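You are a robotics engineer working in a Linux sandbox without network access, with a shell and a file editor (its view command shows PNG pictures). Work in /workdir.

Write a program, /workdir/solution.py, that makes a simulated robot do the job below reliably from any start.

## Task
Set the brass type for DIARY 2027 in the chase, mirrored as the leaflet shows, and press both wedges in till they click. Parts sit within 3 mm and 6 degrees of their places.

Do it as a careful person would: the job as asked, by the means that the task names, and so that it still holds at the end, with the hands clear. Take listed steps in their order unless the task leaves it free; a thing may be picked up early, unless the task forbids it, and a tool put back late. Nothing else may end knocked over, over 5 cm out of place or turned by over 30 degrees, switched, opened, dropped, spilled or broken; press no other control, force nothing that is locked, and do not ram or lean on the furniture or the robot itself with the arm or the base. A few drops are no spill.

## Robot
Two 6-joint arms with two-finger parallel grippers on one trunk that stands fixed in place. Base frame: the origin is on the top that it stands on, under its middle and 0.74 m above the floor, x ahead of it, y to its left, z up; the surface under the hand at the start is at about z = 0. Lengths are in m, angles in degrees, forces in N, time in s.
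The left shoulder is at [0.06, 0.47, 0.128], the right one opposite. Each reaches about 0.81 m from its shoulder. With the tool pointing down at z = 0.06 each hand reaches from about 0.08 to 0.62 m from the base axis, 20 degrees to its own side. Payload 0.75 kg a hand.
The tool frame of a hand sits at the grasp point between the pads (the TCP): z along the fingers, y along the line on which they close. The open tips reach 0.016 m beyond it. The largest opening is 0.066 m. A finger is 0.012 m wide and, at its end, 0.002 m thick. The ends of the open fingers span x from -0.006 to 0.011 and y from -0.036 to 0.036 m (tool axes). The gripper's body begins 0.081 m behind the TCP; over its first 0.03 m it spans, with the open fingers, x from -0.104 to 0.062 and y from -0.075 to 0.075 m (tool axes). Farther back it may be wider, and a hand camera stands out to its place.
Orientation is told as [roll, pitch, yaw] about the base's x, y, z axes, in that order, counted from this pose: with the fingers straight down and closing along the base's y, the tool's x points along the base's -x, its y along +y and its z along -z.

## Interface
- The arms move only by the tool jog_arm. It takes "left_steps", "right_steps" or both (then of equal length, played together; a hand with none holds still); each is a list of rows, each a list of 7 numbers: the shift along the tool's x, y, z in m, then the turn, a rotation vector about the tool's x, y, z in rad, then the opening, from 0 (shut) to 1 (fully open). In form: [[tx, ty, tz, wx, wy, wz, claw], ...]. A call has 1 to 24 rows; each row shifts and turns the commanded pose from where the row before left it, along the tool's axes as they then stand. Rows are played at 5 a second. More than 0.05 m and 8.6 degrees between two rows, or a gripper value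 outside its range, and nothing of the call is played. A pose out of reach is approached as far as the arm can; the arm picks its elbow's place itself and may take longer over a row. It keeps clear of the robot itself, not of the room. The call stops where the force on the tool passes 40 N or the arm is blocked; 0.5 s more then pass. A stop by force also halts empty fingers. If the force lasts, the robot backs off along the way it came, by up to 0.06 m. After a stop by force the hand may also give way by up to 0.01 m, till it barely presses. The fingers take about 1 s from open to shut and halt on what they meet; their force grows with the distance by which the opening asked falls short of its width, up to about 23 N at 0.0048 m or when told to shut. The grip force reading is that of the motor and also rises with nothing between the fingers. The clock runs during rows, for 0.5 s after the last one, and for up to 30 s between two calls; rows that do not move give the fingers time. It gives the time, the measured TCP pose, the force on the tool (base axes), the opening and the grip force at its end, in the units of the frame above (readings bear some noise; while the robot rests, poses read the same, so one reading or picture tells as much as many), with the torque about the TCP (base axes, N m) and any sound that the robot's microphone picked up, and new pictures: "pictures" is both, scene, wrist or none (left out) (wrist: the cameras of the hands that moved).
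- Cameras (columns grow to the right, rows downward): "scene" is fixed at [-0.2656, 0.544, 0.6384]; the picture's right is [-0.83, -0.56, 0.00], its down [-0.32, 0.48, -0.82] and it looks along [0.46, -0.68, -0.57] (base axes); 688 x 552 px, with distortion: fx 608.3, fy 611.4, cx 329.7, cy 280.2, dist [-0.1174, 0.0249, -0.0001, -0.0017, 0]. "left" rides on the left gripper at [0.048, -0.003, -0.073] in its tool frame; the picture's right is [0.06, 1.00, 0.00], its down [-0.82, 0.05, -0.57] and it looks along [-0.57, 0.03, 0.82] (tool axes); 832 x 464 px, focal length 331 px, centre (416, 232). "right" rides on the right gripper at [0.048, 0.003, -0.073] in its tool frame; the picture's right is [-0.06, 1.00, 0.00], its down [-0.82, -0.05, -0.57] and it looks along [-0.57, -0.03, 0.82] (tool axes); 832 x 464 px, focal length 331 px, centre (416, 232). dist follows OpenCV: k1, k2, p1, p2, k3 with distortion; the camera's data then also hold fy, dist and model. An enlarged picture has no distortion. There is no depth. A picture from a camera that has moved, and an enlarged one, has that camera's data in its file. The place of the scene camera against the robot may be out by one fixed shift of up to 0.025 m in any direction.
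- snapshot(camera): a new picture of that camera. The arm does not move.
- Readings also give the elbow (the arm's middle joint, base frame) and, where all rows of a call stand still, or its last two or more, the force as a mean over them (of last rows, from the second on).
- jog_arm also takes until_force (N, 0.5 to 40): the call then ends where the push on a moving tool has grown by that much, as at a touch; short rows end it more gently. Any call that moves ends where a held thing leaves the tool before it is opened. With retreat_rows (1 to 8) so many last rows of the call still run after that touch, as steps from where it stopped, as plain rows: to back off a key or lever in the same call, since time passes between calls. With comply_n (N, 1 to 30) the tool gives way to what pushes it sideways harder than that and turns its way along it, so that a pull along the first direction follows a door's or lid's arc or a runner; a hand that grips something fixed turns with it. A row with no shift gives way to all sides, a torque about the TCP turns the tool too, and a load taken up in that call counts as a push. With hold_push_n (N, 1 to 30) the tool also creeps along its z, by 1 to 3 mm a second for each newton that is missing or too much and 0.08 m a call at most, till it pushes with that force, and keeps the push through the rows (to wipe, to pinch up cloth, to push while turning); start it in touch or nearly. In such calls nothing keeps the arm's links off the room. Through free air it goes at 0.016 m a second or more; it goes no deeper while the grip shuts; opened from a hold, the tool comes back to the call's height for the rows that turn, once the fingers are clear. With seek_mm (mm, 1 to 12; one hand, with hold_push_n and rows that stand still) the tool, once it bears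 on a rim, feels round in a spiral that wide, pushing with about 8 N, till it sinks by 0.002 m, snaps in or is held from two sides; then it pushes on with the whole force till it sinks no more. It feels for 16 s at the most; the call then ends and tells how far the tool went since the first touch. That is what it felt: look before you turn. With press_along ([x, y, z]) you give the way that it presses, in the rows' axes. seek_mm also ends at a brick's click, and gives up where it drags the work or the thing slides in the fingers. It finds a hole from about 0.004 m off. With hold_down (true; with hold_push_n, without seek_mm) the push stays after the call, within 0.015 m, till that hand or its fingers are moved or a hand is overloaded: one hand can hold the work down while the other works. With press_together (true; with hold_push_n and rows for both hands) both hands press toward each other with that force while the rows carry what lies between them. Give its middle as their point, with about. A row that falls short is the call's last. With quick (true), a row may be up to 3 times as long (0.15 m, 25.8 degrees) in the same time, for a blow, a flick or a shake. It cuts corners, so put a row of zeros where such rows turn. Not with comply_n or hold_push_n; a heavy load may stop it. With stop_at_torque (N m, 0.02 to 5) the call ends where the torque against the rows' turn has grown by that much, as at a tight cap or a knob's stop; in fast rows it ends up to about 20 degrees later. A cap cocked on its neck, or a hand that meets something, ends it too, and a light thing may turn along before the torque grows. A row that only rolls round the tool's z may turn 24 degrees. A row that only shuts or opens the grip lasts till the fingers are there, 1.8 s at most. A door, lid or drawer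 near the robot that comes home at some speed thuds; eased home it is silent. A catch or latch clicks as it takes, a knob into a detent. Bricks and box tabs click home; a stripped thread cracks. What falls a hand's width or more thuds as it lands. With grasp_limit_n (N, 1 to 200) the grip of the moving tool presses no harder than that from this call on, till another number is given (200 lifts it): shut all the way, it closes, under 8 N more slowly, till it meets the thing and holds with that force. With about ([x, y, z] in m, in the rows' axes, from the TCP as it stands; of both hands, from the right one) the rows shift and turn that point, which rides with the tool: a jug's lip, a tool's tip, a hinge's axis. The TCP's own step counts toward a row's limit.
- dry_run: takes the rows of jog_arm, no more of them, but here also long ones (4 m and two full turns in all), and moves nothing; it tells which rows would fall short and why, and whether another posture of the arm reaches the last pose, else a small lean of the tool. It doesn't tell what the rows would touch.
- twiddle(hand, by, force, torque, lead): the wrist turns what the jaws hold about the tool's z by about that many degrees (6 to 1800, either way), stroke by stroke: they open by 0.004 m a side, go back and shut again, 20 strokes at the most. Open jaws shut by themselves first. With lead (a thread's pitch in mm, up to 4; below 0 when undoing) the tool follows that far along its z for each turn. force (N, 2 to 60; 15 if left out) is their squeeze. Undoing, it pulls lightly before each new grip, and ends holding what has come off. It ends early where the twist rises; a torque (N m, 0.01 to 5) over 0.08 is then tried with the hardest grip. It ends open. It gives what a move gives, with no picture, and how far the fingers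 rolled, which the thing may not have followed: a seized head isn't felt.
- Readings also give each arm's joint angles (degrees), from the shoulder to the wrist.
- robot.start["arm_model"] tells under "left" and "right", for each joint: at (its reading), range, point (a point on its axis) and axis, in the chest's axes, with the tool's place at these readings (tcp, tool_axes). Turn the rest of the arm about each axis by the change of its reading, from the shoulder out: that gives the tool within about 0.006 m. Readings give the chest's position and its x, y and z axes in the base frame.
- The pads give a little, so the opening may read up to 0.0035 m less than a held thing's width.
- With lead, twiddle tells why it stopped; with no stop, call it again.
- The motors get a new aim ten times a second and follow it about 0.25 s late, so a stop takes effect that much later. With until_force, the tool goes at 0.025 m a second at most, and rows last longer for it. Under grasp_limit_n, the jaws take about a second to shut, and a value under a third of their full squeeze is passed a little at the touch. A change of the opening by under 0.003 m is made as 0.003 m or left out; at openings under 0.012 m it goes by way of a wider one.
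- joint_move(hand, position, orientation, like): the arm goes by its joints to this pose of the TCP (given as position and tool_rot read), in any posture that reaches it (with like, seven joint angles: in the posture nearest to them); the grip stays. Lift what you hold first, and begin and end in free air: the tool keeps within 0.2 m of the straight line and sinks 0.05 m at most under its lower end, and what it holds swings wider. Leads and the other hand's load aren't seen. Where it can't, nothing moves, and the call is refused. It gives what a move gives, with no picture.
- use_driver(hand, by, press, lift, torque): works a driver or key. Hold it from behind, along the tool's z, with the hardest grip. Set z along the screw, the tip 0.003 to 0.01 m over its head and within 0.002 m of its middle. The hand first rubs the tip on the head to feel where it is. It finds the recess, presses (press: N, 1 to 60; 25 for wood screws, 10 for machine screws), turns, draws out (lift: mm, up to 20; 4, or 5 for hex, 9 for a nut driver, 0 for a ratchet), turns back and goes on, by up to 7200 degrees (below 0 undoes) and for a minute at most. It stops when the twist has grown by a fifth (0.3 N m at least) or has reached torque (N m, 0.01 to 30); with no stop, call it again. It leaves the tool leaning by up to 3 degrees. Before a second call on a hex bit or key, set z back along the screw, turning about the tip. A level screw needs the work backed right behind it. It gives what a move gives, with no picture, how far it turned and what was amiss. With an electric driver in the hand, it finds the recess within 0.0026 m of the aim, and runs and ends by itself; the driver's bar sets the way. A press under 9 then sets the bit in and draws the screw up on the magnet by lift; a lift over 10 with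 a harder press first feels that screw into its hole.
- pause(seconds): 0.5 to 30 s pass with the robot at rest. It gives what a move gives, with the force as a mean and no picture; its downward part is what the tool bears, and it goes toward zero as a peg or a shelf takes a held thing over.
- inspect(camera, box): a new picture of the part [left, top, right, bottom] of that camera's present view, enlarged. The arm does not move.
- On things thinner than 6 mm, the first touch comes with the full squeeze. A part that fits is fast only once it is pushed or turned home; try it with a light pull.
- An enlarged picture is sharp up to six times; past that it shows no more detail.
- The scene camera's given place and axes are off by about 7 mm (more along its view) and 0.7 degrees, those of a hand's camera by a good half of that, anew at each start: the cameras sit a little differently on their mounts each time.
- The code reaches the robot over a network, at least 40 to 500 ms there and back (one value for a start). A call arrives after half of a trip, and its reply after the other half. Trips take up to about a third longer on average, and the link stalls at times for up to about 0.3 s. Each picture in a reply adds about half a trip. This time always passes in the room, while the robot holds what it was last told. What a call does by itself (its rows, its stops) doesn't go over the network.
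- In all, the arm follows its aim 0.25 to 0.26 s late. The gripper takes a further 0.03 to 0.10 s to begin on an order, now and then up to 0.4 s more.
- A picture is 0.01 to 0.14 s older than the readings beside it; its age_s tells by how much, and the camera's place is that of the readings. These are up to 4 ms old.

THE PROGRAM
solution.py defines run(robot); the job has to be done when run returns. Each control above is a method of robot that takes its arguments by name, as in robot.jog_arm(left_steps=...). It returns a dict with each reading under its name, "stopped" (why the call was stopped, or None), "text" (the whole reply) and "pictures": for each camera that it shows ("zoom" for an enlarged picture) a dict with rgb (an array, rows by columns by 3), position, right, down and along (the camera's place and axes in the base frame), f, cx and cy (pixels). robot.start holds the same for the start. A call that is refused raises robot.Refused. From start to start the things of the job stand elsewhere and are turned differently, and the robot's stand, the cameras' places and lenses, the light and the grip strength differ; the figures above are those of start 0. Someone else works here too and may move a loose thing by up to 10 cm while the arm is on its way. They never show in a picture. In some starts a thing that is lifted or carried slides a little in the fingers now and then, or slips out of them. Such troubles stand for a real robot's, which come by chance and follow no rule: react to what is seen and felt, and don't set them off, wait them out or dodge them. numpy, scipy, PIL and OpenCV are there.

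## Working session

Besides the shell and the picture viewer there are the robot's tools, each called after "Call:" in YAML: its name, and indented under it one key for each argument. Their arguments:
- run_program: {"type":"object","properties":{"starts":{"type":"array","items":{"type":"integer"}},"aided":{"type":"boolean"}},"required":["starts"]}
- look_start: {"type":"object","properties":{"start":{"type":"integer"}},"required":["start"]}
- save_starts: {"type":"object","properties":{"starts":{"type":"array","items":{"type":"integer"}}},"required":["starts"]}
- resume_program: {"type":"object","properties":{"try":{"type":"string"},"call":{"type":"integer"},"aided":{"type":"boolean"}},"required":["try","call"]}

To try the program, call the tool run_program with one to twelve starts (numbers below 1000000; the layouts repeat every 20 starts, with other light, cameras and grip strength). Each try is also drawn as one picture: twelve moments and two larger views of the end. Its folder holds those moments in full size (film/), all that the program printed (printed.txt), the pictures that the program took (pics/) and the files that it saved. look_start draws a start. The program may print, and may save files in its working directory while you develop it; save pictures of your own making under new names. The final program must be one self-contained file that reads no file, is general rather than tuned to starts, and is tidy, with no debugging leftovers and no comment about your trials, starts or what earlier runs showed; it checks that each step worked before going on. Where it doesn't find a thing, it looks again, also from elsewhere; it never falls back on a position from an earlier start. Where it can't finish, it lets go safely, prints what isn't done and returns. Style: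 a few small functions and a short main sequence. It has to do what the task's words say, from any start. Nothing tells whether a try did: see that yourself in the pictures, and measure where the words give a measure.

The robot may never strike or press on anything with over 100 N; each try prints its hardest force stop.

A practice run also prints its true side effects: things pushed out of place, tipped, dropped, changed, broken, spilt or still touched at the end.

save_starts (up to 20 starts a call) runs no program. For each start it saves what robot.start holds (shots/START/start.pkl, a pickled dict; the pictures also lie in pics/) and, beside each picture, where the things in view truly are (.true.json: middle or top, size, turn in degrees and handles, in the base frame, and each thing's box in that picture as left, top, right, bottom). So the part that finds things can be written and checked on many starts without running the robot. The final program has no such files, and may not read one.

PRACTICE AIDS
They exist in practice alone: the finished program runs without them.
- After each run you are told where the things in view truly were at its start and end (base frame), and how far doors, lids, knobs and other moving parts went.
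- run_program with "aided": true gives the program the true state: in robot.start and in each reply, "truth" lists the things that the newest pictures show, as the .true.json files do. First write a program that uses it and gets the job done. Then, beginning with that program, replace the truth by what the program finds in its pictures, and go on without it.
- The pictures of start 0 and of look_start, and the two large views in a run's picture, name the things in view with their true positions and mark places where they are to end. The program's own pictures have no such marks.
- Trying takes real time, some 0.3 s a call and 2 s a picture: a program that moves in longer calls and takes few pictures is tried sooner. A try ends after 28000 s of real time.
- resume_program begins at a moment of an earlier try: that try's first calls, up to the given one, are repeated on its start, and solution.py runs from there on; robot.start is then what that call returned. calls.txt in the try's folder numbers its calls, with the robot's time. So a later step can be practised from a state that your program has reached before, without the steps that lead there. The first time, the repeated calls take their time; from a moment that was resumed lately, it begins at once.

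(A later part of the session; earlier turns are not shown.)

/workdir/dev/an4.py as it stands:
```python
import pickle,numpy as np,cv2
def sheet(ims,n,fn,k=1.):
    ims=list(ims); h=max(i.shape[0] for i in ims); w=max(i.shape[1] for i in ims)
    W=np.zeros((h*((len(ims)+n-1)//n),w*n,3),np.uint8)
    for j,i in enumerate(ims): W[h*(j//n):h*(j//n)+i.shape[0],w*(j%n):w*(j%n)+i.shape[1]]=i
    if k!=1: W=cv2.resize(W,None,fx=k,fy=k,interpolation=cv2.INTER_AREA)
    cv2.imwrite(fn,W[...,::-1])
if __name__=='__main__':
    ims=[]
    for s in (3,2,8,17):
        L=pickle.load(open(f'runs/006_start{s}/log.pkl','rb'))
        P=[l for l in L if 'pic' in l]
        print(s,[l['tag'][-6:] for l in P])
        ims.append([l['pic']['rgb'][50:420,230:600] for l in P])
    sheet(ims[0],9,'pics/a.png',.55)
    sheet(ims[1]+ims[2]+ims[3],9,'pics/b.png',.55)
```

```bash
cd /workdir && cat parts/62_plan_view.py parts/64_pieces.py parts/70_bench.py
```

```text
# ---------------------------------------------------------------- trays and leaflet

CELL = 2 * MM
CHART = np.dstack(np.meshgrid(np.arange(-0.1, 0.72, CELL), np.arange(-0.66, 0.66, CELL), indexing="ij"))


def from_above(view, image, grid, height):
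    """Lays an image of a view on a grid at some height; also tells where the view covers the grid."""
    points = apply(inverse(view.camera), np.dstack([grid, np.full(grid.shape[:2], height)]))
    pixels = np.clip(view.pixel(points), -9, 9999)
    seen = sample(cv2.erode(view.free, np.ones((5, 5)), borderValue=0), pixels, cv2.INTER_NEAREST) > 0
    return sample(image, pixels), seen & (points[..., 2] > 0)


def chart(views, measure, height):
    """The mean over all views of a measure, laid on the table."""
    total, count = np.zeros((2,) + CHART.shape[:2])
    for view in views:
        values, seen = from_above(view, measure(view).astype(np.float32), CHART, height)
        total += values * seen
        count += seen
    return total / np.maximum(count, 1)


def spot_trays(views):
    wood = chart(views, lambda view: (view.redness > 0.2) & (view.yellowness < view.redness + 0.25), 10 * MM) > 0.5
    wood = cv2.morphologyEx(wood.astype(np.uint8), cv2.MORPH_CLOSE, np.ones((5, 5)))
    solid = cv2.morphologyEx(wood, cv2.MORPH_OPEN, np.ones((15, 15)))
    patches = [oblong(CHART[cells[:, 1], cells[:, 0]]) for cells in blobs(solid, 4000)]
    return [shift(*middle) @ turn(Z, yaw) for middle, long, short, yaw in patches
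            if abs(long - 0.25) < 0.04 and abs(short - 0.15) < 0.03]


def spot_leaflet(views):
    """Finds the leaflet's lower edge: the nearest long line where grey shade gives way to paper."""
    grey = chart(views, lambda view: view.grey, 0)
    rise = np.gradient(chart(views, lambda view: view.log[..., 1], 0), axis=0)
    edge = np.clip(cv2.dilate(rise, np.ones((3, 1))) / 0.06, 0, 1) * cv2.erode(grey, np.ones((7, 1)))
    lines = []
    for slope in np.arange(-0.26, 0.26, 0.005):
        shear = np.array([[1, 0, 0], [slope, 1, -slope * CHART.shape[1] / 2]])
        support = cv2.blur(cv2.warpAffine(edge, shear, CHART.shape[1::-1]), (int(0.42 / CELL), 1))
        for row in np.flatnonzero((support.max(1) > 0.5) & (CHART[:, 0, 0] > 0.36)):
            x, y = CHART[row, support[row].argmax()]
            lines.append((support[row].max(), x - slope * y, y, slope))
    if not lines:
        return None
    best = max(lines)[0]
    nearest = min(x for support, x, _, _ in lines if support > 0.8 * best)
    _, x, y, slope = max(line for line in lines if line[1] < nearest + 8 * MM)
    return shift(x, y) @ turn(Z, np.arctan(slope))


# ---------------------------------------------------------------- spotting the loose pieces

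PATCH = np.dstack(np.meshgrid(*[np.linspace(-16, 16, 41) * MM] * 2))


def standardised(image):
    return unit((image - image.mean()).ravel())


@functools.lru_cache
def face_templates():
    """Each face at each heading, about its centre of area: names, poses of the type, and images."""
    entries = []
    for name, yaw in itertools.product(FACES, np.radians(range(0, 360, 10))):
        image = np.zeros((205, 205), np.float32)
        rings = [points * MM @ spin(2, yaw)[:2, :2].T for points in SHAPES[name].rings]
        cv2.fillPoly(image, [np.int32(np.rint(points / (0.16 * MM) + 102)) for points in rings], 1)
        image = cv2.GaussianBlur(cv2.resize(image, (41, 41), interpolation=cv2.INTER_AREA), (0, 0), 0.9)
        centre = np.average(PATCH, (0, 1), np.dstack([image] * 2))
        image = sample(image, (PATCH + centre) / (0.8 * MM) + 20)
        entries.append((name, shift(*-centre) @ turn(Z, yaw), standardised(image)))
    return [np.array(column) for column in zip(*entries)]


def read_face(view, pixels, height):
    """Names the face that shines in a patch of brass: gives the likeness, the name and the type's pose."""
    shine = np.zeros(view.free.shape, np.float32)
    green = view.smooth[pixels[:, 1], pixels[:, 0], 1]
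    shine[pixels[:, 1], pixels[:, 0]] = weights = np.maximum(green - 0.42 * green.max(), 0)
    centre = np.average(view.on_plane(pixels, height), 0, weights)
    names, places, images = face_templates()
    likeness = images @ standardised(cv2.GaussianBlur(from_above(view, shine, PATCH + centre[:2], height)[0], (0, 0), 0.6))
    best = likeness.argmax()
    return likeness[best], str(names[best]), shift(*centre - 11.5 * MM * Z) @ places[best]


def patches(bench, view, mask, height):
    """The whole patches of a mask that have the size of a piece, with their middles on the bench."""
    gap = int(view.f / view.camera[2, 3] * 4 * MM) | 1
    inner = cv2.erode(view.free, np.ones((5, 5)), borderValue=0)
    for pixels in blobs(cv2.morphologyEx(mask.astype(np.uint8), cv2.MORPH_CLOSE, np.ones((gap, gap))), 4 * gap ** 2):
        floor = bench.floor(view.on_plane(pixels.mean(0), height))
        middle, long, short, _ = oblong(view.on_plane(pixels, floor + height))
        spot = np.r_[middle, floor + height]
        if (inner[pixels[:, 1], pixels[:, 0]].all() and 14 * MM < long < 65 * MM and short > 7 * MM
                and unit(view.camera[:3, 3] - spot)[2] > 0.6 and bench.open_ground(spot)):
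            yield pixels, spot


def piece_at(name, place, merit):
    return SimpleNamespace(name=name, pose=place, merit=merit, known=False)


def alike(name, a, b, angle=15 * DEG):
    return any(gap_between(a @ twin, b)[1] < angle for twin in SHAPES[name].twins)


@functools.lru_cache
def postures(name):
    """The ways in which a piece can rest on the origin, in steps of 30 degrees."""
    sides = [np.eye(4)] + [turn(axis, angle * DEG) for axis, angle in ((Y, 90), (Y, -90), (X, 90), (X, -90), (X, 180))]
    found = []
    for side, yaw in itertools.product(sides, range(0, 360, 30)):
        place = shift(z=np.abs(side[2, :3]) @ SHAPES[name].half) @ turn(Z, yaw * DEG) @ side
        if not any(alike(name, place, other) for other in found):
            found.append(place)
    return np.array(found)


def best_match(view, name, guesses):
    fits = [fit_shape(view, SHAPES[name], inverse(view.camera) @ guess, 6 * MM,
                      doubt(view, 8 * MM, 4 * MM, 5 * DEG, 10 * DEG)) for guess in guesses]
    best = max(fits, key=lambda fit: fit.score)
    return piece_at(name, view.camera @ best.pose, best.score)


def spot_coloured(bench, view):
    """Wedges, types with a face that can be read, and other brass."""
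    for pixels, spot in patches(bench, view, view.redness - 0.6 * view.yellowness > 0.42, 8 * MM):
        wedge = best_match(view, "wedge", shift(*spot - 8 * MM * Z) @ postures("wedge"))
        if wedge.merit > 0.33:
            yield wedge
    for pixels, spot in patches(bench, view, view.yellowness - view.redness > 0.24, 12 * MM):
        likeness, name, place = read_face(view, pixels, spot[2] + 11 * MM)
        yield piece_at(name, place, likeness) if likeness > 0.8 else piece_at("brass", shift(*spot), likeness / 2)


def quad_likeness(view):
    """High where grey is surrounded by edges of two directions."""
    slope = np.dstack(np.gradient(cv2.GaussianBlur(view.log[..., 1], (0, 0), 0.8)))
    size = norm(slope, axis=2, keepdims=True)
    a, b = np.moveaxis(unit(slope) * size ** 2 / (size ** 2 + 0.012 ** 2), 2, 0)
    width = view.f / view.camera[2, 3] * 11 * MM
    aa, bb, ab = [cv2.GaussianBlur(product, (0, 0), width) for product in (a * a, b * b, a * b)]
    plain = view.grey & (view.smooth[..., 1] > 55) & (size[..., 0] < 0.015)
    return (aa + bb - np.hypot(aa - bb, 2 * ab)) * cv2.GaussianBlur(np.float32(plain), (0, 0), width / 2)


def grey_on_top(view, place):
    spots = place[:3, 3] + [(x, y, 10 * MM) for x, y in PATCH[12:29:2, 12:29:2].reshape(-1, 2)]
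    pixels = view.pixel(apply(inverse(view.camera), spots))[None]
    free = sample(view.free, pixels, cv2.INTER_NEAREST) > 0
    return sample(np.float32(view.grey), pixels)[free].sum() >= 0.8 * free.sum()


def spot_quads(bench, views, others):
    """Places where the outline of the quad fits, the likeliest first."""
    likeness = chart(views, quad_likeness, 14 * MM)
    peaks = np.argwhere((likeness > 0.01) & (likeness == cv2.dilate(likeness, np.ones((11, 11)))))
    spots = [np.r_[CHART[tuple(peak)], 0] for peak in sorted(peaks, key=lambda peak: -likeness[tuple(peak)])]
    spots = [spot + Z * (bench.floor(spot) + 10 * MM) for spot in spots
             if bench.open_ground(spot) and all(norm(spot[:2] - piece.pose[:2, 3]) > 25 * MM for piece in others)]
    quads = []
    for spot in spots[:12]:
        view = min(views, key=lambda view: norm(view.camera[:3, 3] - spot) - view.shows(spot, 20 * MM))
        quad = best_match(view, "quad", [shift(*spot) @ turn(Z, yaw * DEG) for yaw in range(0, 90, 18)])
        if quad.merit > 0.25 and grey_on_top(view, quad.pose) and bench.open_ground(quad.pose[:3, 3]):
            quads.append(quad)
    return distinct(quads)


def together(a, b):
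    return norm(a.pose[:2, 3] - b.pose[:2, 3]) < 17 * MM


def distinct(pieces):
    """Keeps the best of the sightings at each place."""
    kept = []
    for piece in sorted(pieces, key=lambda piece: -piece.merit):
        if not any(together(piece, other) for other in kept):
            kept.append(piece)
    return kept


# ---------------------------------------------------------------- looking round the bench

class Bench:
    """The two arms and what is known of the things before them."""

    def __init__(self, robot):
        self.robot, self.arms = robot, [Arm(robot, "left"), Arm(robot, "right")]
        self.chase, self.busy = None, None
        self.loose, self.placed, self.trays, self.squeezes = [], [], [], []
        self.dropped = False
        self.unseen = [block(np.eye(4), [1, 1, 0.035])]
        self.leaflet = leaflet_blocks(shift(0.44), 0.45)

    def clicks(self):
        return sum(arm.clicks for arm in self.arms)

    def blocks(self, without=None):
        blocks = fixtures() + self.unseen + self.leaflet + [item for tray in self.trays for item in tray_blocks(tray)]
        if self.chase is not None:
            blocks.append(block(self.chase @ shift(z=RIM / 2), CHASE_HALF))
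        return blocks + self.pieces(without)

    def pieces(self, without=None):
        """Boxes round the pieces; the poses of those that are set count from the chase."""
        return [block(frame @ piece.pose, SHAPES[piece.name].half)
                for frame, group in ((np.eye(4), self.loose), (self.chase, self.placed))
                for piece in group if piece is not without]

    def floor(self, spot):
        """The height of what a piece at this spot would rest on."""
        x, y = np.abs(apply(inverse(self.chase), spot)[:2])
        if x < CHASE_HALF[0] and y < CHASE_HALF[1]:
            return self.chase[2, 3] + (SLOT_FLOOR if x < SLOT_END and abs(y - SLOT_SIDE) < 7 * MM else RIM)
        inside = any(np.all(np.abs(apply(inverse(tray), spot)[:2]) < [0.125, 0.075]) for tray in self.trays)
        return 8 * MM * inside

    def room(self, spots, without=None):
        """How far spots on the table or in a tray are from anything that stands up from there."""
        standing = [item for item in self.blocks(without) if item.pose[2, 3] + item.half[2] + item.radius > 10 * MM]
        return distances(np.c_[spots[:, :2], np.full(len(spots), 10 * MM)], 0, standing, 0.1)

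    def open_ground(self, spot):
        """Tells whether a loose piece could lie at a spot; on the chase it can only after a drop."""
        taken = [block(self.chase, [*CHASE_HALF[:2], 0.1])]
        if self.dropped:
            taken = [block(self.chase @ shift(y=42 * MM), [28 * MM, 0, 0.1])]
            taken += [block(self.chase @ piece.pose, SHAPES[piece.name].half - 3 * MM) for piece in self.placed]
        return (-0.08 < spot[0] < 0.64 and abs(spot[1]) < 0.65
                and distances(np.array([[*spot[:2], 15 * MM]]), 0, fixtures()[1:] + self.leaflet + taken)[0] > 5 * MM)

    def travel(self, arm, joints):
        """Takes an arm to joint angles through free air, with the other arm out of its way."""
        if self.busy not in (None, arm):
            self.park(self.busy)
        self.busy = arm
        if not arm.synced:
            arm.sync()
        for aim in route(arm, joints, self.blocks()):
            arm.sweep(aim, 1.0 if arm.held else 1.4)

    def park(self, arm):
        self.travel(arm, arm.solve(pose(DOWN, [0.28, 0.46 * arm.side, 0.2])))
        self.busy = None


def leaflet_blocks(foot, half_width=0.215):
    """The leaflet leans back from its lower edge, which runs along the y axis of `foot`."""
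    return [block(foot @ turn(Y, 27 * DEG) @ shift(0.045, 0, 0.15), [0.05, half_width, 0.155]),
            block(foot @ shift(0.14, 0, 0.05), [0.06, half_width, 0.05])]


def tray_blocks(tray):
    rims = [block(tray @ shift(x, y, 7 * MM), half) for sign in (1, -1)
            for x, y, half in ((sign * 0.122, 0, [4 * MM, 0.075, 7 * MM]), (0, sign * 0.072, [0.125, 4 * MM, 7 * MM]))]
    return rims + [block(tray @ shift(z=4 * MM), [0.125, 0.075, 4 * MM])]


def viewpoints(bench, arm, target, distance, yaws=range(0, 360, 15), rolls=range(-30, 31, 10)):
    """Joint angles from which an arm can look at a target, and how slanting each look is."""
    yaw, roll, pitch = np.radians(list(itertools.product(yaws, rolls, range(-30, 50, 7)))).T
    grips = arm.aimed(target, distance, spin(2, yaw) @ spin(0, roll) @ spin(1, pitch) @ DOWN)
    joints = arm.solve(grips)
    slant = np.arccos(unit((grips @ arm.mount)[:, :3, 3] - target)[:, 2])
    keep = (arm.spare(joints) > 2 * DEG) & (slant < 48 * DEG)
    if keep.any():
        keep[keep] = clearance(arm, joints[keep], bench.blocks()) > 12 * MM
    return joints[keep], slant[keep]


def overview(bench, arm, target, distance=0.4):
    """A wide picture of a band of the table, or None where the arm can't get one."""
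    joints, slant = viewpoints(bench, arm, np.array(target), distance, yaws=[0])
    if len(joints):
        bench.travel(arm, joints[np.argmin(slant)])
        return arm.look(1.6)


def first_sighting(bench, arm):
    spots = [(x, y * arm.side, 0.02) for y in (0.06, 0.3) for x in (0.24, 0.15, 0.33, 0.42, 0.06, 0.51)]
    for spot in ([] if bench.chase is None else [bench.chase[:3, 3]]) + spots:
        view = overview(bench, arm, spot, 0.35)
        fit = view and spot_chase(view)
        if fit:
            return view, fit
    raise Trouble(f"the {arm.name} hand's camera does not find the chase")


def level(place):
    return shift(*place[:2, 3]) @ turn(Z, heading(place))


def tour_chase(bench, arm):
    """Looks at the chase from many postures, refining the arm's calibration on the way."""
    sightings = [first_sighting(bench, arm)]
    views = [sightings[0][0]]
    bench.chase = level(views[0].camera @ sightings[0][1].pose)
    for distance in itertools.islice(itertools.cycle((0.27, 0.21, 0.24)), 14):
        joints, slant = viewpoints(bench, arm, apply(bench.chase, [0, 0.015, 0.02]), distance)
        novelty = np.min([norm((joints - view.joints) * [1, 1.5, 1.5, 1.5, 1.5, 0.5], axis=1) for view in views], 0)
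        bench.travel(arm, joints[np.argmax(novelty - 1.2 * slant ** 2 - 0.12 * norm(joints - arm.joints, axis=1))])
        views.append(arm.look(1.6))
        if len(views) in (2, 5):
            locate_fingers(arm, views)
        fit = spot_chase(views[-1])
        if fit:
            sightings.append((views[-1], fit))
            bench.chase, errors = solve_offsets([arm], sightings, bench.chase)
            if (errors < 4).sum() >= 7:
                return [sighting for sighting, error in zip(sightings, errors) if error < 8]
    raise Trouble(f"the {arm.name} arm's views of the chase do not agree")


def calibrate(bench):
    bench.park(bench.arms[1])
    sightings = [sighting for arm in bench.arms for sighting in tour_chase(bench, arm)]
    bench.chase, errors = solve_offsets(bench.arms, sightings, bench.chase)
    note("calibrated", np.round(errors, 1))
    if np.percentile(errors, 70) > 6:
        raise Trouble("the two arms' views of the chase do not agree")


def survey_views(bench, distance=0.4, across=(0.27,), along=(0.03, 0.14, 0.25, 0.36, 0.47, 0.58)):
    arms = sorted(bench.arms, key=lambda arm: arm is not bench.busy)
    views = [overview(bench, arm, (x, y * arm.side, 0.015), distance) for arm in arms for y in across for x in along]
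    return [view for view in views if view]


def take_stock(bench, views):
    """Renews the list of loose pieces where the views show the table."""
    fresh = distinct(piece for view in views for piece in spot_coloured(bench, view))
    unseen = [piece for piece in bench.loose
              if piece.name == "quad" or not any(view.shows(piece.pose[:3, 3], 22 * MM) for view in views)]
    bench.loose = fresh + [piece for piece in unseen if not any(together(piece, other) for other in fresh)]


def survey(bench, for_quad=True, **pattern):
    views = survey_views(bench, **pattern)
    if bench.unseen:
        foot = spot_leaflet(views)
        bench.leaflet = bench.leaflet if foot is None else leaflet_blocks(foot)
        bench.trays, bench.unseen = spot_trays(views), []
    take_stock(bench, views)
    if for_quad:
        bench.loose += spot_quads(bench, views, bench.loose)[:3]
```

```bash
cd /workdir && cat parts/72_examine.py parts/80_plan.py parts/90_main.py
```

```text
# ---------------------------------------------------------------- examining a piece

def occluders(view, blocks):
    return [(inverse(view.camera) @ item.pose, -item.half, item.half) for item in blocks]


def surroundings(bench, view, piece):
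    """The boxes that may hide parts of a piece: its neighbours and the bars of the chase."""
    bars = [block(bench.chase @ shift((x0 + x1) / 2, (y0 + y1) / 2), [(x1 - x0) / 2, (y1 - y0) / 2, RIM])
            for x0, x1, y0, y1 in CHASE_BARS]
    near = [item for item in bench.pieces(piece) + bars if norm(item.pose[:3, 3] - piece.pose[:3, 3]) < 0.08]
    return occluders(view, [block(item.pose, item.half - 0.7 * MM) for item in near])


def laid_flat(bench, view, name, place):
    """The nearest pose, along the line of sight, in which a piece rests on one of its sides."""
    up = place[:3, np.abs(place[2, :3]).argmax()]
    axes = rotation_of(np.cross(up * np.sign(up[2]), Z)) @ place[:3, :3]
    height = bench.floor(place[:3, 3]) + np.abs(axes[2]) @ SHAPES[name].half
    return pose(axes, view.on_plane(view.pixel(apply(inverse(view.camera), place[:3, 3])), height))


def may_lean(bench, place):
    """Tells whether anything stands near enough to a piece to prop it up."""
    itself = min(bench.loose, key=lambda piece: gap_between(piece.pose, place)[0], default=None)
    return bench.room(place[None, :3, 3], itself)[0] < 19 * MM


def fit_piece(bench, view, name, guess, boxes):
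    """Fits a piece as resting flat, or as leaning on something where that is clearly better."""
    shape, to_camera = SHAPES[name], inverse(view.camera)
    free = fit_shape(view, shape, to_camera @ guess, 11 * MM, doubt(view, 10 * MM, 4 * MM, 10 * DEG, 12 * DEG), boxes, 120)
    flat = fit_shape(view, shape, to_camera @ laid_flat(bench, view, name, view.camera @ free.pose), 3 * MM,
                     doubt(view, 4 * MM, 2 * MM, 0.5 * DEG, 10 * DEG), boxes)
    fit = free if flat.score < 0.88 * free.score and may_lean(bench, view.camera @ free.pose) else flat
    found = piece_at(name, view.camera @ fit.pose, fit.score)
    found.evidence = (fit.score - 0.2) * fit.seen * (1 if fit is flat else 0.85)
    if name in FACES:
        relief = np.concatenate([np.linspace(a, b, 6) for a, b in ring(shape.rings[0])])
        pixels = view.pixel(apply(fit.pose, np.c_[relief, np.full(len(relief), 10.8)] * MM))[None]
        redness, yellowness = sample(view.redness, pixels), sample(view.yellowness, pixels)
        found.evidence += 15 * np.mean((redness < 0.24) & (yellowness - redness > 0.25))
    if name == "quad" and not grey_on_top(view, found.pose):
        found.merit = found.evidence = 0
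    return found


def polish(bench, view, piece, boxes, rounds=8):
    """Fits a piece again and again from slightly shaken poses, and keeps the best."""
    rng = np.random.default_rng(0)
    best = fit_piece(bench, view, piece.name, piece.pose, boxes)
    for _ in range(rounds):
        guess = nudge(best.pose, rng.normal(0, [3 * MM, 3 * MM, 3 * MM, 10 * DEG, 10 * DEG, 6 * DEG]))
        best = max(best, fit_piece(bench, view, piece.name, guess, boxes), key=lambda fit: fit.evidence)
    return best


def believable(found):
    """Less of a fit will do for a type that lies on its side, whose face hardly shows."""
    return found.merit > (0.17 if found.name in FACES and found.pose[2, 2] < 0.7 else 0.26)


def approach(bench, spot, earlier=()):
    """Brings a camera close to a spot, from another side than the earlier views; gives its arm, or None."""
    options = []
    for arm, distance in itertools.product(bench.arms, (0.19, 0.26)):
        joints, slant = viewpoints(bench, arm, spot, distance, range(0, 360, 30), (-20, 0, 20))
        sights = unit((arm.grip(joints) @ arm.mount)[:, :3, 3] - spot)
        novelty = np.min([norm(sights - unit(view.camera[:3, 3] - spot), axis=1) for view in earlier] or [0], 0)
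        costs = (np.abs(slant - 0.3) - 2 * novelty + 4 * distance + 0.05 * norm(joints - arm.joints, axis=1)
                 + norm(spot - arm.shoulder) + 0.1 * (arm is not bench.busy))
        options += [(cost, arm, angles) for cost, angles in zip(costs, joints)]
    if not options:
        return None
    _, arm, joints = min(options, key=lambda option: option[0])
    bench.travel(arm, joints)
    return arm


def close_up(arm, spot, width=0.13):
    ahead = apply(inverse(arm.grip() @ arm.mount), spot)
    zoom = np.clip(arm.frame[0] * ahead[2] / arm.focal / width, 2, 6)
    return arm.look(zoom, ahead[:2] / ahead[2] * arm.focal + arm.frame / 2)


def leaders(rivals, totals):
    """The few best rivals that differ from one another, and their evidence."""
    order = np.argsort(-totals)
    order = [k for n, k in enumerate(order)
             if not any(alike(rivals[k].name, rivals[k].pose, rivals[j].pose, 30 * DEG) for j in order[:n])]
    return [rivals[k] for k in order[:5]], totals[order[:5]]


def examine(bench, arm, piece, name):
    """Tells whether a piece is the one named, and if so measures its pose, looking from more sides while in doubt."""
    spot = piece.pose[:3, 3]
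    views = [close_up(arm, spot)]
    tilts = [np.eye(4)]
    if may_lean(bench, piece.pose):
        tilts += [shift(z=5 * MM) @ turn(axis, 25 * DEG) for axis in (X, -X, Y, -Y)]
    guesses = [piece.pose] if piece.name in FACES else [shift(*spot[:2], bench.floor(spot)) @ tilt @ posture
                                                        for tilt in tilts for posture in postures(name)]
    boxes = surroundings(bench, views[0], piece)
    rivals = [fit_piece(bench, views[0], name, guess, boxes) for guess in guesses]
    rivals, totals = leaders(rivals, np.array([rival.evidence for rival in rivals]))
    totals[:] = 0
    while True:
        fits = [polish(bench, views[-1], rival, boxes) for rival in rivals]
        rivals = [max(fit, rival, key=lambda one: one.evidence) for fit, rival in zip(fits, rivals)]
        rivals, totals = leaders(rivals, totals + [fit.evidence for fit in fits])
        note("   examine", name, views[-1].number, np.round(totals, 1), np.round([r.merit for r in rivals],2), show(rivals[0].pose))
        if len(rivals) == 1 or totals[0] - totals[1] > 4 or totals[0] < 3 * len(views) or len(views) == 4:
            break
        views.append(close_up(approach(bench, spot, views) or arm, spot))
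        boxes = surroundings(bench, views[-1], piece)
    best = rivals[0]
    if not (believable(best) and bench.open_ground(best.pose[:3, 3])) or (name == "quad" and best.merit < 0.42):
        return False
    piece.name, piece.pose = name, best.pose
    return True


# ---------------------------------------------------------------- choosing a grip

HOVER, POISED, PLAY = 45 * MM, 15 * MM, 13 * MM
REGRASP_COST = 3.0
Move = collections.namedtuple("Move", "arm grip play seat stop")


@functools.lru_cache
def grips_for(name):
    """Grips in a piece's frame: across each pair of its sides, coming from all round."""
    tips = shift(z={"quad": 4.5, "wedge": 5}.get(name, 3.5) * MM)
    across = [tips @ turn(Z, yaw * DEG) for yaw in (0, 90, 180, 270)] + [turn(X, 90 * DEG), turn(X, -90 * DEG)]
    return np.array([frame @ turn(Y, lean * DEG) @ pose(DOWN) for frame in across for lean in range(0, 360, 5)])


def span(name, grip):
    return round(2 * np.abs(grip[:3, 1]) @ SHAPES[name].half, 4)


def stations(grips):
    """Where the hand has to be for a grip: at it, backed off from it, and above it."""
    return np.array([grips, grips @ shift(z=-HOVER), shift(z=HOVER) @ grips])


def effort(arm, grips):
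    """Prices grips in the base frame by their lean and by the nearness of joint limits."""
    lean = np.arccos(np.clip(-grips[..., 2, 2], -1, 1))
    costs = np.full(lean.shape, np.inf)
    sane = (lean < 58 * DEG) & (np.abs(grips[..., 2, 1]) < 0.55) & (grips[..., 2, :] @ [-0.108, 0, -0.096, 1] > 0)
    spare = arm.spare(arm.solve(stations(grips[sane]))).min(0)
    costs[sane] = np.where(spare > 2 * DEG, (lean[sane] / (30 * DEG)) ** 2 + 2 * np.exp(-spare / (6 * DEG)), np.inf)
    return costs


def hazard(arm, grip, opening, blocks):
    ends = stations(grip)
    grips = np.r_[ends, (ends[1:] + 2 * grip) / 3, (2 * ends[1:] + grip) / 3]
    gap = min(hand_clearance(grips, opening, blocks).min(), forearm_clearance(arm, arm.solve(ends), blocks).min())
    return 2 * np.exp(-gap / (2 * MM)) if gap > 0.7 * MM else np.inf


def prices(bench, name, place, blocks=None, wanted=True, play=PLAY):
    """The cost, for each arm, of each grip on a piece in some pose; with blocks, what is in the way counts too."""
    grips = grips_for(name)
    costs = np.where(wanted, [effort(arm, place @ grips) for arm in bench.arms], np.inf)
    for side, k in np.argwhere(np.isfinite(costs)) if blocks else ():
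        costs[side, k] += hazard(bench.arms[side], place @ grips[k], span(name, grips[k]) + play, blocks)
    return costs


def blindness(arm, grips):
    """Prices grips in the chase's frame by how little of the chase the hand's camera sees past the fingers."""
    cameras, edges = inverse(grips @ arm.mount), SHAPES["chase"].edges
    x, y, z = np.moveaxis(edges[:, :3] @ np.swapaxes(cameras[:, :3, :3], 1, 2) + cameras[:, None, :3, 3], -1, 0)
    return 6 * np.exp(-((np.abs(x) < 0.6 * z) & (-0.62 * z < y) & (y < -0.15 * z)).sum(1) / 12)


def free_places(bench, piece):
    """Poses in which a piece could be set down, well away from everything else."""
    spots = np.array([(x, y, 0) for x in np.arange(0.1, 0.48, 0.025) for y in np.arange(-0.36, 0.37, 0.025)
                      if np.hypot(x, y) > 0.15])
    room = np.minimum(bench.room(spots, piece), 50 * MM)
    chosen = []
    for spot in spots[np.argsort(0.02 * norm(spots - bench.chase[:3, 3], axis=1) - room)[:(room > 26 * MM).sum()]]:
        if all(norm(spot - other) > 0.045 for other in chosen):
            chosen.append(spot)
    steady = [posture @ twin for posture in postures(piece.name) for twin in SHAPES[piece.name].twins
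              if abs(posture[2, 0 if piece.name == "wedge" else 2]) > 0.9 or piece.pose[2, 2] < -0.7]
    return [shift(*spot[:2], bench.floor(spot)) @ posture for spot in chosen for posture in steady]


def plan(bench, piece, seat, play):
    """Gives an arm, a grip, and either the seat or a pose on the table from which the seat is easier to reach."""
    name, grips, blocks = piece.name, grips_for(piece.name), bench.blocks(piece)
    seats = [seat @ twin for twin in SHAPES[name].twins]
    taking = prices(bench, name, piece.pose, blocks, play=play)
    setting = np.array([prices(bench, name, bench.chase @ one, blocks, np.abs(grips[:, 1, 1]) > 0.9)
                        + [blindness(arm, shift(z=POISED) @ one @ grips) for arm in bench.arms] for one in seats])
    twin, side, k = np.unravel_index(np.argmin(taking + setting), setting.shape)
    best = (taking + setting).min(), Move(bench.arms[side], grips[k], play, seat=seats[twin], stop=None)
    if best[0] < REGRASP_COST:
        return best[1]
    setting = setting.min(0)
    wanted = np.isfinite(taking) | np.isfinite(setting)

    def total(place, here):
        remote = 30 - 10 * place[2, 2] * (name != "wedge") + 10 * norm(place[:3, 3] - bench.chase[:3, 3])
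        return REGRASP_COST + (taking + here).min() + min((here + setting).min(), remote)

    rough = [(total(place, prices(bench, name, place, None, wanted)), place) for place in free_places(bench, piece)]
    for cost, place in sorted(rough, key=lambda option: option[0])[:150]:
        if cost + 1 >= best[0]:
            break
        here = prices(bench, name, place, blocks, wanted)
        side, k = np.unravel_index(np.argmin(taking + here), here.shape)
        if total(place, here) < best[0]:
            best = total(place, here), Move(bench.arms[side], grips[k], play, seat=None, stop=place)
    return best[1] if best[0] < np.inf else None


# ---------------------------------------------------------------- the job

LINES = {SLOT_SIDE: ("D", "I", "A", "R", "Y"), -SLOT_SIDE: ("2", "0", "2", "7", "quad")}


def candidates(bench, name, tried):
    """The loose pieces that may be the one named, the likeliest first."""
    named = sorted((piece for piece in bench.loose if piece.name == name), key=lambda piece: -piece.merit)
    unread = [piece for piece in bench.loose if piece.name == "brass" and name in FACES]
    return [piece for piece in named + unread if not any(together(piece, other) for other in tried)]


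def find(bench, name):
    """Gives a loose piece of this name, just measured; looks round again for one that is not where it was."""
    for piece in bench.loose:
        if piece.known and piece.name == name:
            piece.known = False
            return piece
    tried = []
    for pattern in (None, dict(across=(0.27,)), dict(distance=0.33, across=(0.12, 0.42))):
        if pattern:
            survey(bench, name == "quad", **pattern)
        while candidates(bench, name, tried):
            guess = candidates(bench, name, tried)[0]
            arm = approach(bench, guess.pose[:3, 3])
            if arm:
                take_stock(bench, [arm.look(1.6)])
            for piece in candidates(bench, name, tried):
                if arm and together(piece, guess) and examine(bench, arm, piece, name):
                    bench.loose = [other for other in bench.loose if other is piece or not other.name == name == "quad"]
                    return piece
            tried.append(guess)
            bench.loose = [piece for piece in bench.loose if piece is not guess or name != "quad"]
    raise Trouble(f"the {name} can't be found")


def look_round(bench):
    """Lists what lies on the table; the grey quad is hard to tell from afar, so it is made sure of at once."""
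    survey(bench)
    with contextlib.suppress(Trouble):
        find(bench, "quad")


def next_seat(bench, name, line):
    """Where a piece belongs, in the chase's frame, and how far its neighbour stands short of its own seat."""
    half = SHAPES[name].half
    row = [piece for piece in bench.placed if piece.pose[1, 3] * line > 0]
    end = SLOT_END - sum(2 * SHAPES[piece.name].half[0] for piece in row)
    room = end - row[-1].pose[0, 3] + SHAPES[row[-1].name].half[0] if row else 0
    return shift(0.3 * MM - SLOT_END + half[0] if name == "wedge" else end - half[0], line, SLOT_FLOOR + half[2]), room


def set_piece(bench, name, line):
    """Brings a piece to its seat, by way of the table where no one grip serves for both."""
    seat, room = next_seat(bench, name, line)
    for _ in range(4):
        piece = find(bench, name)
        move = plan(bench, piece, seat, PLAY) or plan(bench, piece, seat, PLAY / 2)
        if not move:
            raise Trouble(f"no hand can take the {name} where it lies")
        note(name, move.arm.name, show(piece.pose), "stop" if move.seat is None else "seat", np.round((piece.pose @ move.grip)[:3, 2], 2), round(move.arm.reply["time_s"]))
        pick(bench, move.arm, piece, move.grip, move.play)
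        if move.seat is not None:
            return insert(bench, move.arm, move.seat, room)
        put_down(bench, move.arm, move.stop)
    raise Trouble(f"no grip brings the {name} to its seat")


def free_hand(bench):
    """Lifts the working hand clear and puts back what it holds, or notes where that has fallen."""
    arm = bench.busy
    if not arm.synced:
        arm.sync()
    spot = arm.grip()[:3, 3]
    if spot[2] < 60 * MM:
        arm.slide(shift(z=HOVER) @ arm.grip(), free=False)
    if arm.held and holding(arm):
        put_down(bench, arm, arm.held.pose)
    elif arm.held:
        bench.loose.append(piece_at(arm.held.name, shift(*spot[:2], bench.floor(spot) + 12 * MM), 2))
        arm.held, bench.dropped = None, True
    arm.open(FULL_OPENING)


def find_chase_again(bench, arm):
    view = bench.chase is not None and overview(bench, arm, bench.chase[:3, 3], 0.3)
    if not (view and see_chase(bench, arm, view, 3 * MM)):
        view, fit = first_sighting(bench, arm)
        bench.chase = level(view.camera @ fit.pose)


def persist(bench, step, *details):
    """Does a step; after a trouble it frees the hand, finds the chase again and starts the step afresh."""
    for attempt in range(7):
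        try:
            if attempt and bench.busy:
                free_hand(bench)
                find_chase_again(bench, bench.busy)
            return step(bench, *details)
        except Trouble as trouble:
            note("TROUBLE", trouble, round(bench.arms[0].reply["time_s"]), round(bench.arms[1].reply["time_s"]))
            print("Trouble:", trouble)
    raise Trouble("the same step went wrong too often")


def withdraw(bench):
    with contextlib.suppress(Trouble):
        free_hand(bench)
    with contextlib.suppress(Trouble):
        bench.park(bench.busy)


def run(robot):
    bench = Bench(robot)
    todo = [("find the chase", calibrate), ("look round the table", look_round)]
    todo += [(f"set the {name}", set_piece, name, line) for line, names in LINES.items() for name in names]
    for which, line in zip(("upper", "lower"), LINES):
        todo += [(f"set the {which} wedge", set_piece, "wedge", line), (f"press the {which} wedge", lock)]
    try:
        while todo:
            persist(bench, *todo[0][1:])
            todo.pop(0)
    except Trouble:
        print("Not done:", ", ".join(step[0] for step in todo))
    if bench.busy:
        withdraw(bench)
```

```bash
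cd /workdir && cat parts/85_handle.py; cat dev/logging.inc dev/load.py
```

```text
# ---------------------------------------------------------------- taking pieces and putting them down

AHEAD = (416, 135)


def carried(arm):
    return arm.grip() @ arm.in_hand


def holding(arm):
    """Tells whether the fingers stand as far apart as the held piece is wide."""
    return abs(arm.width + MM - span(arm.held.name, inverse(arm.in_hand))) < 3.5 * MM


def see_held(bench, arm, view):
    """Measures how the held piece sits between the fingers; a slide is believed only where it fits clearly better."""
    def fit(reach, along, about):
        axes = np.kron(np.eye(2), arm.mount[:3, :3])
        prior = axes.T @ np.diag(1 / np.array([along, 0.4 * MM, along, DEG, about, DEG]) ** 2) @ axes
        return fit_shape(view, SHAPES[arm.held.name], inverse(arm.mount) @ arm.in_hand, reach, prior, boxes, 100)

    boxes = surroundings(bench, view, piece_at(arm.held.name, carried(arm), 0))
    steady, slid = fit(2.5 * MM, 0.7 * MM, 0.6 * DEG), fit(9 * MM, 4 * MM, 10 * DEG)
    best = slid if slid.score > 1.15 * steady.score else steady
    note("   held", view.number, round(steady.score, 2), round(slid.score, 2), round(best.seen), np.round(step_between(arm.in_hand, arm.mount @ best.pose) * U, 1), arm.width)
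    if best.score < 0.22 or not holding(arm):
        raise Trouble(f"the {arm.held.name} is not seen between the fingers")
    arm.in_hand = arm.mount @ best.pose


def come_down_on(bench, arm, piece, grip, play):
    """Takes a last look at a piece and brings the fingers round it, opened wider than it by some play."""
    arm.open(span(piece.name, grip) + play)
    bench.travel(arm, arm.solve(piece.pose @ grip @ shift(z=-HOVER)))
    view = close_up(arm, piece.pose[:3, 3])
    found = polish(bench, view, piece, surroundings(bench, view, piece))
    note("   hover", view.number, round(found.merit, 2), np.round(step_between(piece.pose, found.pose) * U, 1))
    moved, turned = gap_between(piece.pose, found.pose)
    if not believable(found) or moved > 8 * MM or turned > 12 * DEG:
        raise Trouble(f"the {piece.name} does not lie as it did")
    piece.pose = found.pose
    arm.settle(piece.pose @ grip @ shift(z=-18 * MM), 2 * MM)
    arm.settle(piece.pose @ grip)


def pick(bench, arm, piece, grip, play):
    come_down_on(bench, arm, piece, grip, play)
    in_hand = pose(inverse(grip)[:3, :3], apply(inverse(arm.grip()), piece.pose[:3, 3]) * [1, 0, 1])
    arm.open(0)
    arm.held, arm.in_hand = piece, in_hand
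    bench.loose = [other for other in bench.loose if other is not piece]
    note("   gripped", arm.width, np.round(step_between(inverse(grip), in_hand) * U, 1))
    squeeze = span(piece.name, grip) - arm.width
    if not holding(arm):
        bench.loose.append(let_go(arm))
        raise Trouble(f"the fingers did not close on the {piece.name}")
    if piece.name != "quad":
        bench.squeezes.append(squeeze)
    elif abs(squeeze - np.median(bench.squeezes) - 0.35 * MM) > 0.6 * MM:
        bench.loose.append(let_go(arm))
        piece.pose, piece.known = piece.pose @ turn(Z, 90 * DEG), abs(squeeze) < 2.5 * MM and abs(grip[2, 1]) < 0.5
        raise Trouble("the quad's width shows that it lies the other way round")
    arm.slide(shift(z=HOVER) @ arm.grip())
    see_held(bench, arm, arm.look(2, AHEAD))


def let_go(arm):
    """Opens the fingers and backs off; gives the piece, with the pose in which it was left."""
    piece, piece.pose = arm.held, carried(arm)
    arm.held = None
    arm.open(max(arm.width + MM, span(piece.name, inverse(arm.in_hand))) + PLAY)
    arm.slide(arm.grip() @ shift(z=-HOVER))
    return piece


def put_down(bench, arm, place):
    bench.travel(arm, arm.solve(shift(z=HOVER) @ place @ inverse(arm.in_hand)))
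    with contextlib.suppress(Trouble):
        see_held(bench, arm, arm.look(2, AHEAD))
    arm.settle(shift(z=8 * MM) @ place @ inverse(arm.in_hand), 2 * MM)
    arm.slide(shift(z=-0.5 * MM) @ place @ inverse(arm.in_hand), 2 * MM, free=False)
    bench.loose.append(let_go(arm))


# ---------------------------------------------------------------- setting pieces in the chase

TILT, ASIDE, DIPPED = 9 * DEG, 4 * MM, 9.7 * MM


def see_chase(bench, arm, view, unsure):
    """Measures from close by where the chase lies; tells whether enough of it was seen."""
    blocks = bench.pieces() + ([block(carried(arm), SHAPES[arm.held.name].half)] if arm.held else [])
    fit = fit_shape(view, SHAPES["chase"], inverse(view.camera) @ level(bench.chase), 2 * unsure + MM,
                    doubt(view, unsure, 0.8 * MM, 0.3 * DEG, unsure / 0.07), occluders(view, blocks), 80)
    note("   chase", view.number, round(fit.score, 2), round(fit.seen), np.round(step_between(bench.chase, view.camera @ fit.pose) * U, 2))
    seen = fit.score > 0.25 and fit.seen > 9
    if seen:
        bench.chase = view.camera @ fit.pose
    return seen


def sight(bench, arm, zoom=2, unsure=0.7 * MM):
    view = arm.look(zoom, AHEAD)
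    see_held(bench, arm, view)
    return see_chase(bench, arm, view, unsure)


def misplacement(bench, arm, place):
    """How far the held piece is from a pose in the chase's frame."""
    return step_between(place, inverse(bench.chase) @ carried(arm))


def cocked(place, side, aside, height, tilt=TILT):
    """A pose over a place in a slot, with the piece's edge on one side raised and the piece shifted that way."""
    foot = shift(*place[:2, 3], SLOT_FLOOR)
    return shift(0, side * aside, height) @ foot @ turn(X, side * tilt) @ inverse(foot) @ place


def grip_for(bench, arm, place):
    """The grip's pose that puts the held piece at a pose in the chase's frame."""
    grip = bench.chase @ place @ inverse(arm.in_hand)
    if leeway(arm.solve(grip)) < -1 * DEG:
        raise Trouble(f"the {arm.held.name} has turned too far in the fingers")
    return grip


def easier_side(bench, arm, seat):
    def cost(side):
        grip = bench.chase @ cocked(seat, side, ASIDE, POISED) @ inverse(arm.in_hand)
        return effort(arm, grip[None])[0] + hazard(arm, grip, arm.width, bench.blocks()), -arm.spare(arm.solve(grip))

    return min((1, -1), key=cost)


def vantage(bench, arm, place):
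    """Joint angles, high over a pose in the chase's frame, from which the camera sees the chase past the fingers."""
    offsets = np.array(list(itertools.product(range(-60, 61, 30), (-30, 0, 30), [48]))) * MM
    grips = np.array([shift(*offset) for offset in offsets]) @ place @ inverse(arm.in_hand)
    joints = arm.solve(bench.chase @ grips)
    barred = (arm.spare(joints) < 0) | (clearance(arm, joints, bench.blocks()) < 5 * MM)
    return joints[np.argmin(blindness(arm, grips) + 10 * norm(offsets[:, :2], axis=1) + 10 * barred)]


def line_up(bench, arm, place):
    """Brings the held piece, by sight, to just above the rim over a pose in the chase's frame."""
    bench.travel(arm, vantage(bench, arm, place))
    seen = sight(bench, arm, 1.6, 3 * MM)
    arm.settle(grip_for(bench, arm, shift(z=30 * MM) @ place), 2 * MM)
    if not (sight(bench, arm, 2, 1 * MM if seen else 3 * MM) or seen):
        raise Trouble("the chase is not where it was")
    for _ in range(3):
        arm.settle(grip_for(bench, arm, shift(z=POISED) @ place))
        sight(bench, arm)
        error = misplacement(bench, arm, shift(z=POISED) @ place)
        note("   error", np.round(error * U, 2))
        if np.all(np.abs(error) < [1.5 * MM, 1.5 * MM, 2 * MM, 1.5 * DEG, 1.5 * DEG, 1.2 * DEG]):
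            break


def lower(bench, arm, place, side, height):
    """Dips the piece's low edge into the slot, moves it up to the wall, and rights it on the way down."""
    def move(*where):
        arm.slide(grip_for(bench, arm, cocked(place, side, *where)), 1.5 * MM, free=False)
        note("   lower", side, np.round(np.array(where[:2]) * 1e3, 1), np.round(step_between(place, inverse(bench.chase) @ carried(arm)) * U, 1), arm.force)
        return misplacement(bench, arm, place)[2]

    for deeper in (0, 1.5 * MM, 3 * MM):
        if move(ASIDE, DIPPED - deeper) < DIPPED + 0.6 * MM:
            break
    for beyond in (2 * MM, 3 * MM, 4 * MM):
        move(-beyond, DIPPED)
        reached = move(-0.7 * MM, 5 * MM, 0.7 * TILT)
        if not 7.3 * MM < reached < 10.3 * MM:
            break
    if reached > 7.3 * MM:
        return False
    move(0, height, 0)
    sight(bench, arm)
    error = misplacement(bench, arm, shift(z=height) @ place)
    return error[2] < 4 * MM and abs(error[1]) < 2.5 * MM and norm(error[3:]) < 12 * DEG


def slide_home(bench, arm, seat):
    for beyond in np.array([1, 2.5, 4]) * MM:
        arm.slide(grip_for(bench, arm, shift(beyond, 0, 0.7 * MM) @ seat), 1.5 * MM, free=False)
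        note("   home", np.round(misplacement(bench, arm, seat) * U, 1), arm.force)
        if misplacement(bench, arm, seat)[0] > -0.6 * MM:
            break


def insert(bench, arm, seat, room):
    """Lowers the held piece a little short of its seat, elsewhere at each attempt, and slides it home."""
    wedge, side = arm.held.name == "wedge", easier_side(bench, arm, seat)
    arm.held.earlier_clicks = bench.clicks()
    for gap in np.array([1, 2, 0]) * MM if wedge else room + np.array([4, 6.5, 3]) * MM:
        line_up(bench, arm, cocked(shift(-gap) @ seat, side, ASIDE, 0))
        if lower(bench, arm, shift(-gap) @ seat, side, 3 * MM if wedge else 1 * MM):
            break
        arm.slide(shift(z=HOVER) @ arm.grip(), free=False)
    else:
        raise Trouble(f"the {arm.held.name} does not go into its slot")
    if not wedge:
        slide_home(bench, arm, seat)
    piece = let_go(arm)
    bench.loose.append(piece)
    confirm(bench, arm, piece, seat)


def seated(bench, view, piece, seat):
    """Measures a piece that was just set; gives how far it stands short of its seat, or None if it isn't in it."""
    before = bench.chase
    see_chase(bench, view.arm, view, 2 * MM)
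    place = bench.chase @ inverse(before) @ piece.pose
    boxes = surroundings(bench, view, piece)
    found = max((polish(bench, view, piece_at(piece.name, guess, 0), boxes, 3)
                 for guess in (bench.chase @ seat, place, place @ turn(Z, np.pi))), key=lambda fit: fit.evidence)
    piece.pose = found.pose
    error = min((step_between(seat @ twin, inverse(bench.chase) @ found.pose) for twin in SHAPES[piece.name].twins), key=norm)
    note("   placed", view.number, piece.name, round(found.merit, 2), np.round(error * U, 1))
    piece.known = found.merit > 0.3
    if piece.known and np.all(np.abs(error[:3]) < 4 * MM) and norm(error[3:]) < 10 * DEG:
        return max(-error[0], 0)


def confirm(bench, arm, piece, seat):
    """Counts a piece as placed once it is seen in its seat, if need be from a second viewpoint."""
    short = seated(bench, arm.look(1.8, AHEAD), piece, seat)
    if short is None:
        spot = (bench.chase @ seat)[:3, 3]
        short = seated(bench, close_up(approach(bench, spot) or arm, spot, 0.2), piece, seat)
    if short is None:
        bench.dropped = True
        raise Trouble(f"the {piece.name} does not sit in its place")
    piece.pose = shift(-short) @ seat
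    bench.loose = [other for other in bench.loose if other is not piece]
    bench.placed.append(piece)


def lock(bench):
    """Presses the wedge that was set last down with shut fingers, harder and harder till it clicks."""
    wedge = bench.placed[-1]
    if bench.clicks() > wedge.earlier_clicks:
        return
    top = shift(*wedge.pose[:3, 3] + Z * SHAPES["wedge"].half[2])
    grips = np.array([top @ turn(Z, yaw * DEG) @ turn(X, roll * DEG) @ turn(Y, pitch * DEG) @ pose(DOWN)
                      for yaw in range(0, 360, 15) for roll in (-8, 0, 8) for pitch in (-16, -8, 0, 8, 16)])
    costs = np.array([effort(arm, bench.chase @ grips) + blindness(arm, grips) for arm in bench.arms])
    side, k = np.unravel_index(costs.argmin(), costs.shape)
    arm = bench.arms[side]
    arm.open(0)
    for height in (HOVER, 12 * MM):
        bench.travel(arm, arm.solve(shift(z=height) @ bench.chase @ grips[k]))
        if not see_chase(bench, arm, arm.look(1.6, AHEAD), 2 * MM):
            raise Trouble("the chase is not where it was")
    grip = bench.chase @ grips[k]
    arm.settle(shift(z=7 * MM) @ grip)
    arm.slide(shift(z=1.5 * MM) @ grip, 2 * MM, free=False)
    for force in range(4, 45, 4):
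        grip[2, 3] = arm.grip()[2, 3]
        arm.push(grip, -force * Z)
        note("   press", force, np.round(step_between(bench.chase @ grips[k], arm.grip()) * U, 1), arm.force, arm.clicks)
        if bench.clicks() > wedge.earlier_clicks or norm(arm.force) > 34:
            break
    arm.push(grip, 0.1 * Z)
    arm.slide(shift(z=HOVER) @ grip, free=False)
    if bench.clicks() == wedge.earlier_clicks:
        raise Trouble("a wedge did not click")
import pickle,time,traceback,sys
LOG=[]; MOVES=[]; TAG=['']; NOTES=open('notes.txt','w')
np.set_printoptions(suppress=True,linewidth=200)
U=np.repeat([1e3,1/DEG],3)
def show(T): return np.round(np.r_[T[:3,3]*1e3,Rotation.from_matrix(T[:3,:3]).as_euler('xyz',degrees=True)],1)
import warnings; warnings.filterwarnings('ignore',message='Gimbal')
def note(*a): print(*a,file=NOTES,flush=True)
BENCH=[]
_init=Bench.__init__
def init(self,robot): _init(self,robot); BENCH.append(self)
Bench.__init__=init
def chain():
    f=sys._getframe(2); out=[]
    while f and f.f_code.co_name!='run': out.append(f.f_code.co_name); f=f.f_back
    return out
_look=Arm.look
def look(self,*a,**k):
    v=_look(self,*a,**k); v.number=len(LOG); b=BENCH[0]; c=chain()
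    LOG.append(dict(tag='survey' if 'survey_views' in c else 'tour' if 'tour_chase' in c else c[0],chain=c,h=self.name,pic=dict(rgb=cv2.imencode('.jpg',v.rgb,[1,95,cv2.IMWRITE_JPEG_SAMPLING_FACTOR,cv2.IMWRITE_JPEG_SAMPLING_FACTOR_444])[1],f=v.f,cx=v.centre[0]+.5,cy=v.centre[1]+.5),joints=v.joints,width=v.width,mount=self.mount,offsets=self.offsets.copy(),tip=self.tip,time=self.reply['time_s'],
        chase=b.chase,held=self.held and self.held.name,in_hand=getattr(self,'in_hand',None),placed=[(p.name,p.pose) for p in b.placed],loose=[(p.name,p.pose) for p in b.loose]))
    return v
Arm.look=look
_play=Arm.play
def play(self,*a,**k):
    try: return _play(self,*a,**k)
    finally:
        r=self.reply
        MOVES.append(dict(h=self.name,opening=self.opening,chain=chain(),command=self.command.copy(),joints=self.joints.copy(),grip=self.grip(),force=self.force,torque=r[self.name+'_ft_torque'],width=self.width,gf=r[self.name+'_grasp_force'],time=r['time_s'],stopped=r['stopped'],lag=self.lag.copy(),pic=len(LOG),extra={k:v for k,v in r.items() if not k.startswith(('left','right','chest','pictures','text','time','stopped'))}))
        odd=[l for l in r['text'].splitlines() if not l.startswith(('left','right','chest','time'))]
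        if odd and odd!=getattr(self,'odd',None): note('   TEXT',round(r['time_s']),odd)
        self.odd=odd
Arm.play=play
def dump(**k):
    with open('log.pkl','wb') as f: pickle.dump(LOG+[dict(tag='end',moves=MOVES,**k)],f)
_run=run
def run(robot):
    try: _run(robot)
    except Exception: traceback.print_exc(file=NOTES); print(traceback.format_exc()[-600:])
    finally:
        b=BENCH[0]; NOTES.flush(); dump(chase=b.chase,trays=b.trays,leaflet=b.leaflet,placed=[(p.name,p.pose) for p in b.placed])
        print('placed',len(b.placed),'clicks',[a.clicks for a in b.arms])
import glob,pickle,sys,time
import warnings; warnings.filterwarnings('ignore',message='Gimbal')
for f in sorted(glob.glob('/workdir/parts/*.py')):
    exec(compile(open(f).read(),f,'exec'))
sys.path[:0]=['/workdir/dev','/workdir']
from an4 import sheet
np.set_printoptions(suppress=True,linewidth=200)
def camread(p):
    u,_,vt=np.linalg.svd(np.c_[p['right'],p['down'],p['along']]); return pose(u@vt,p['position'])
def overlay(v,shape,T,im=None,col=(0,255,0),k=2,boxes=()):
    if im is None: im=cv2.resize(v.rgb,None,fx=k,fy=k,interpolation=cv2.INTER_CUBIC)
    P,t,c,w=visible_edges(v,shape,T,boxes)
    a=(v.pixel(P)-.3*t+.5)*k-.5; b=(v.pixel(P)+.3*t+.5)*k-.5
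    for p,q in zip(a,b): cv2.line(im,tuple(np.int32(p*16).tolist()),tuple(np.int32(q*16).tolist()),col,1,cv2.LINE_AA,4)
    return im
def loadlog(fn):
    L=pickle.load(open(fn,'rb'))
    for l in L:
        if 'pic' in l and l['pic']['rgb'].ndim<3: l['pic']['rgb']=cv2.imdecode(l['pic']['rgb'],1)
    return L
class FakeRobot:
    def __init__(s,k): s.start=pickle.load(open(f'/workdir/shots/{k%20}/start.pkl','rb'))
def views_of(L,arms):
    V=[]
    for l in L:
        if 'pic' not in l: continue
        a=arms[l['h']]; v=View(l['pic'],np.eye(4)); v.arm,v.joints,v.width,v.tag,v.l=a,l['joints'],l['width'],l['tag'],l; v.number=len(V); a.orient(v); V.append(v)
    return V
U=np.repeat([1e3,1/DEG],3)
def show(T): return np.round(np.r_[T[:3,3]*1e3,Rotation.from_matrix(T[:3,:3]).as_euler('xyz',degrees=True)],1)
def bench_of(run):
    k=int(run.rsplit('start',1)[1]); L=loadlog(run+'/log.pkl'); b=Bench(FakeRobot(k)); arms={a.name:a for a in b.arms}
    for l in L:
        if 'pic' in l: a=arms[l['h']]; a.mount,a.offsets,a.tip=l['mount'],l['offsets'],l['tip']
    b.chase=L[-1].get('chase'); return b,views_of(L,arms),L[-1]
NAMES={'nought':'0','two':'2','seven':'7','six':'6','quad':'quad','wedge':'wedge'}
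def short(t):
    w=t['name'].split()[-1]; return NAMES.get(w,w.upper() if len(w)==1 else None)
def note(*a): print(*a)
ROWS=(("D","I","A","R","Y","wedge"),("2","0","2","7","quad","wedge"))
def rawlog(run): return pickle.load(open(f'/workdir/runs/{run}/log.pkl','rb'))
def at(run,L,n):
    """bench and view as they were at look n"""
    l=dict(L[n]); l['pic']=dict(l['pic']); l['pic']['rgb']=cv2.imdecode(l['pic']['rgb'],1) if l['pic']['rgb'].ndim<3 else l['pic']['rgb']
    b=Bench(FakeRobot(0)); arms={a.name:a for a in b.arms}; b.unseen=[]; b.trays=L[-1]['trays']; b.leaflet=L[-1]['leaflet']
    for x in L[:n+1]: a=arms[x['h']]; a.mount,a.offsets,a.tip,a.joints,a.width=x['mount'],x['offsets'],x['tip'],x['joints'],x['width']
    v=views_of([l],arms)[0]; v.number=n; b.busy=a; b.chase=l['chase']
    b.placed=[piece_at(m,T,1) for m,T in l['placed']]; b.loose=[piece_at(m,T,1) for m,T in l['loose']]
    if l['held']: a.held,a.in_hand=piece_at(l['held'],np.eye(4),1),l['in_hand']
    return b,a,v
```

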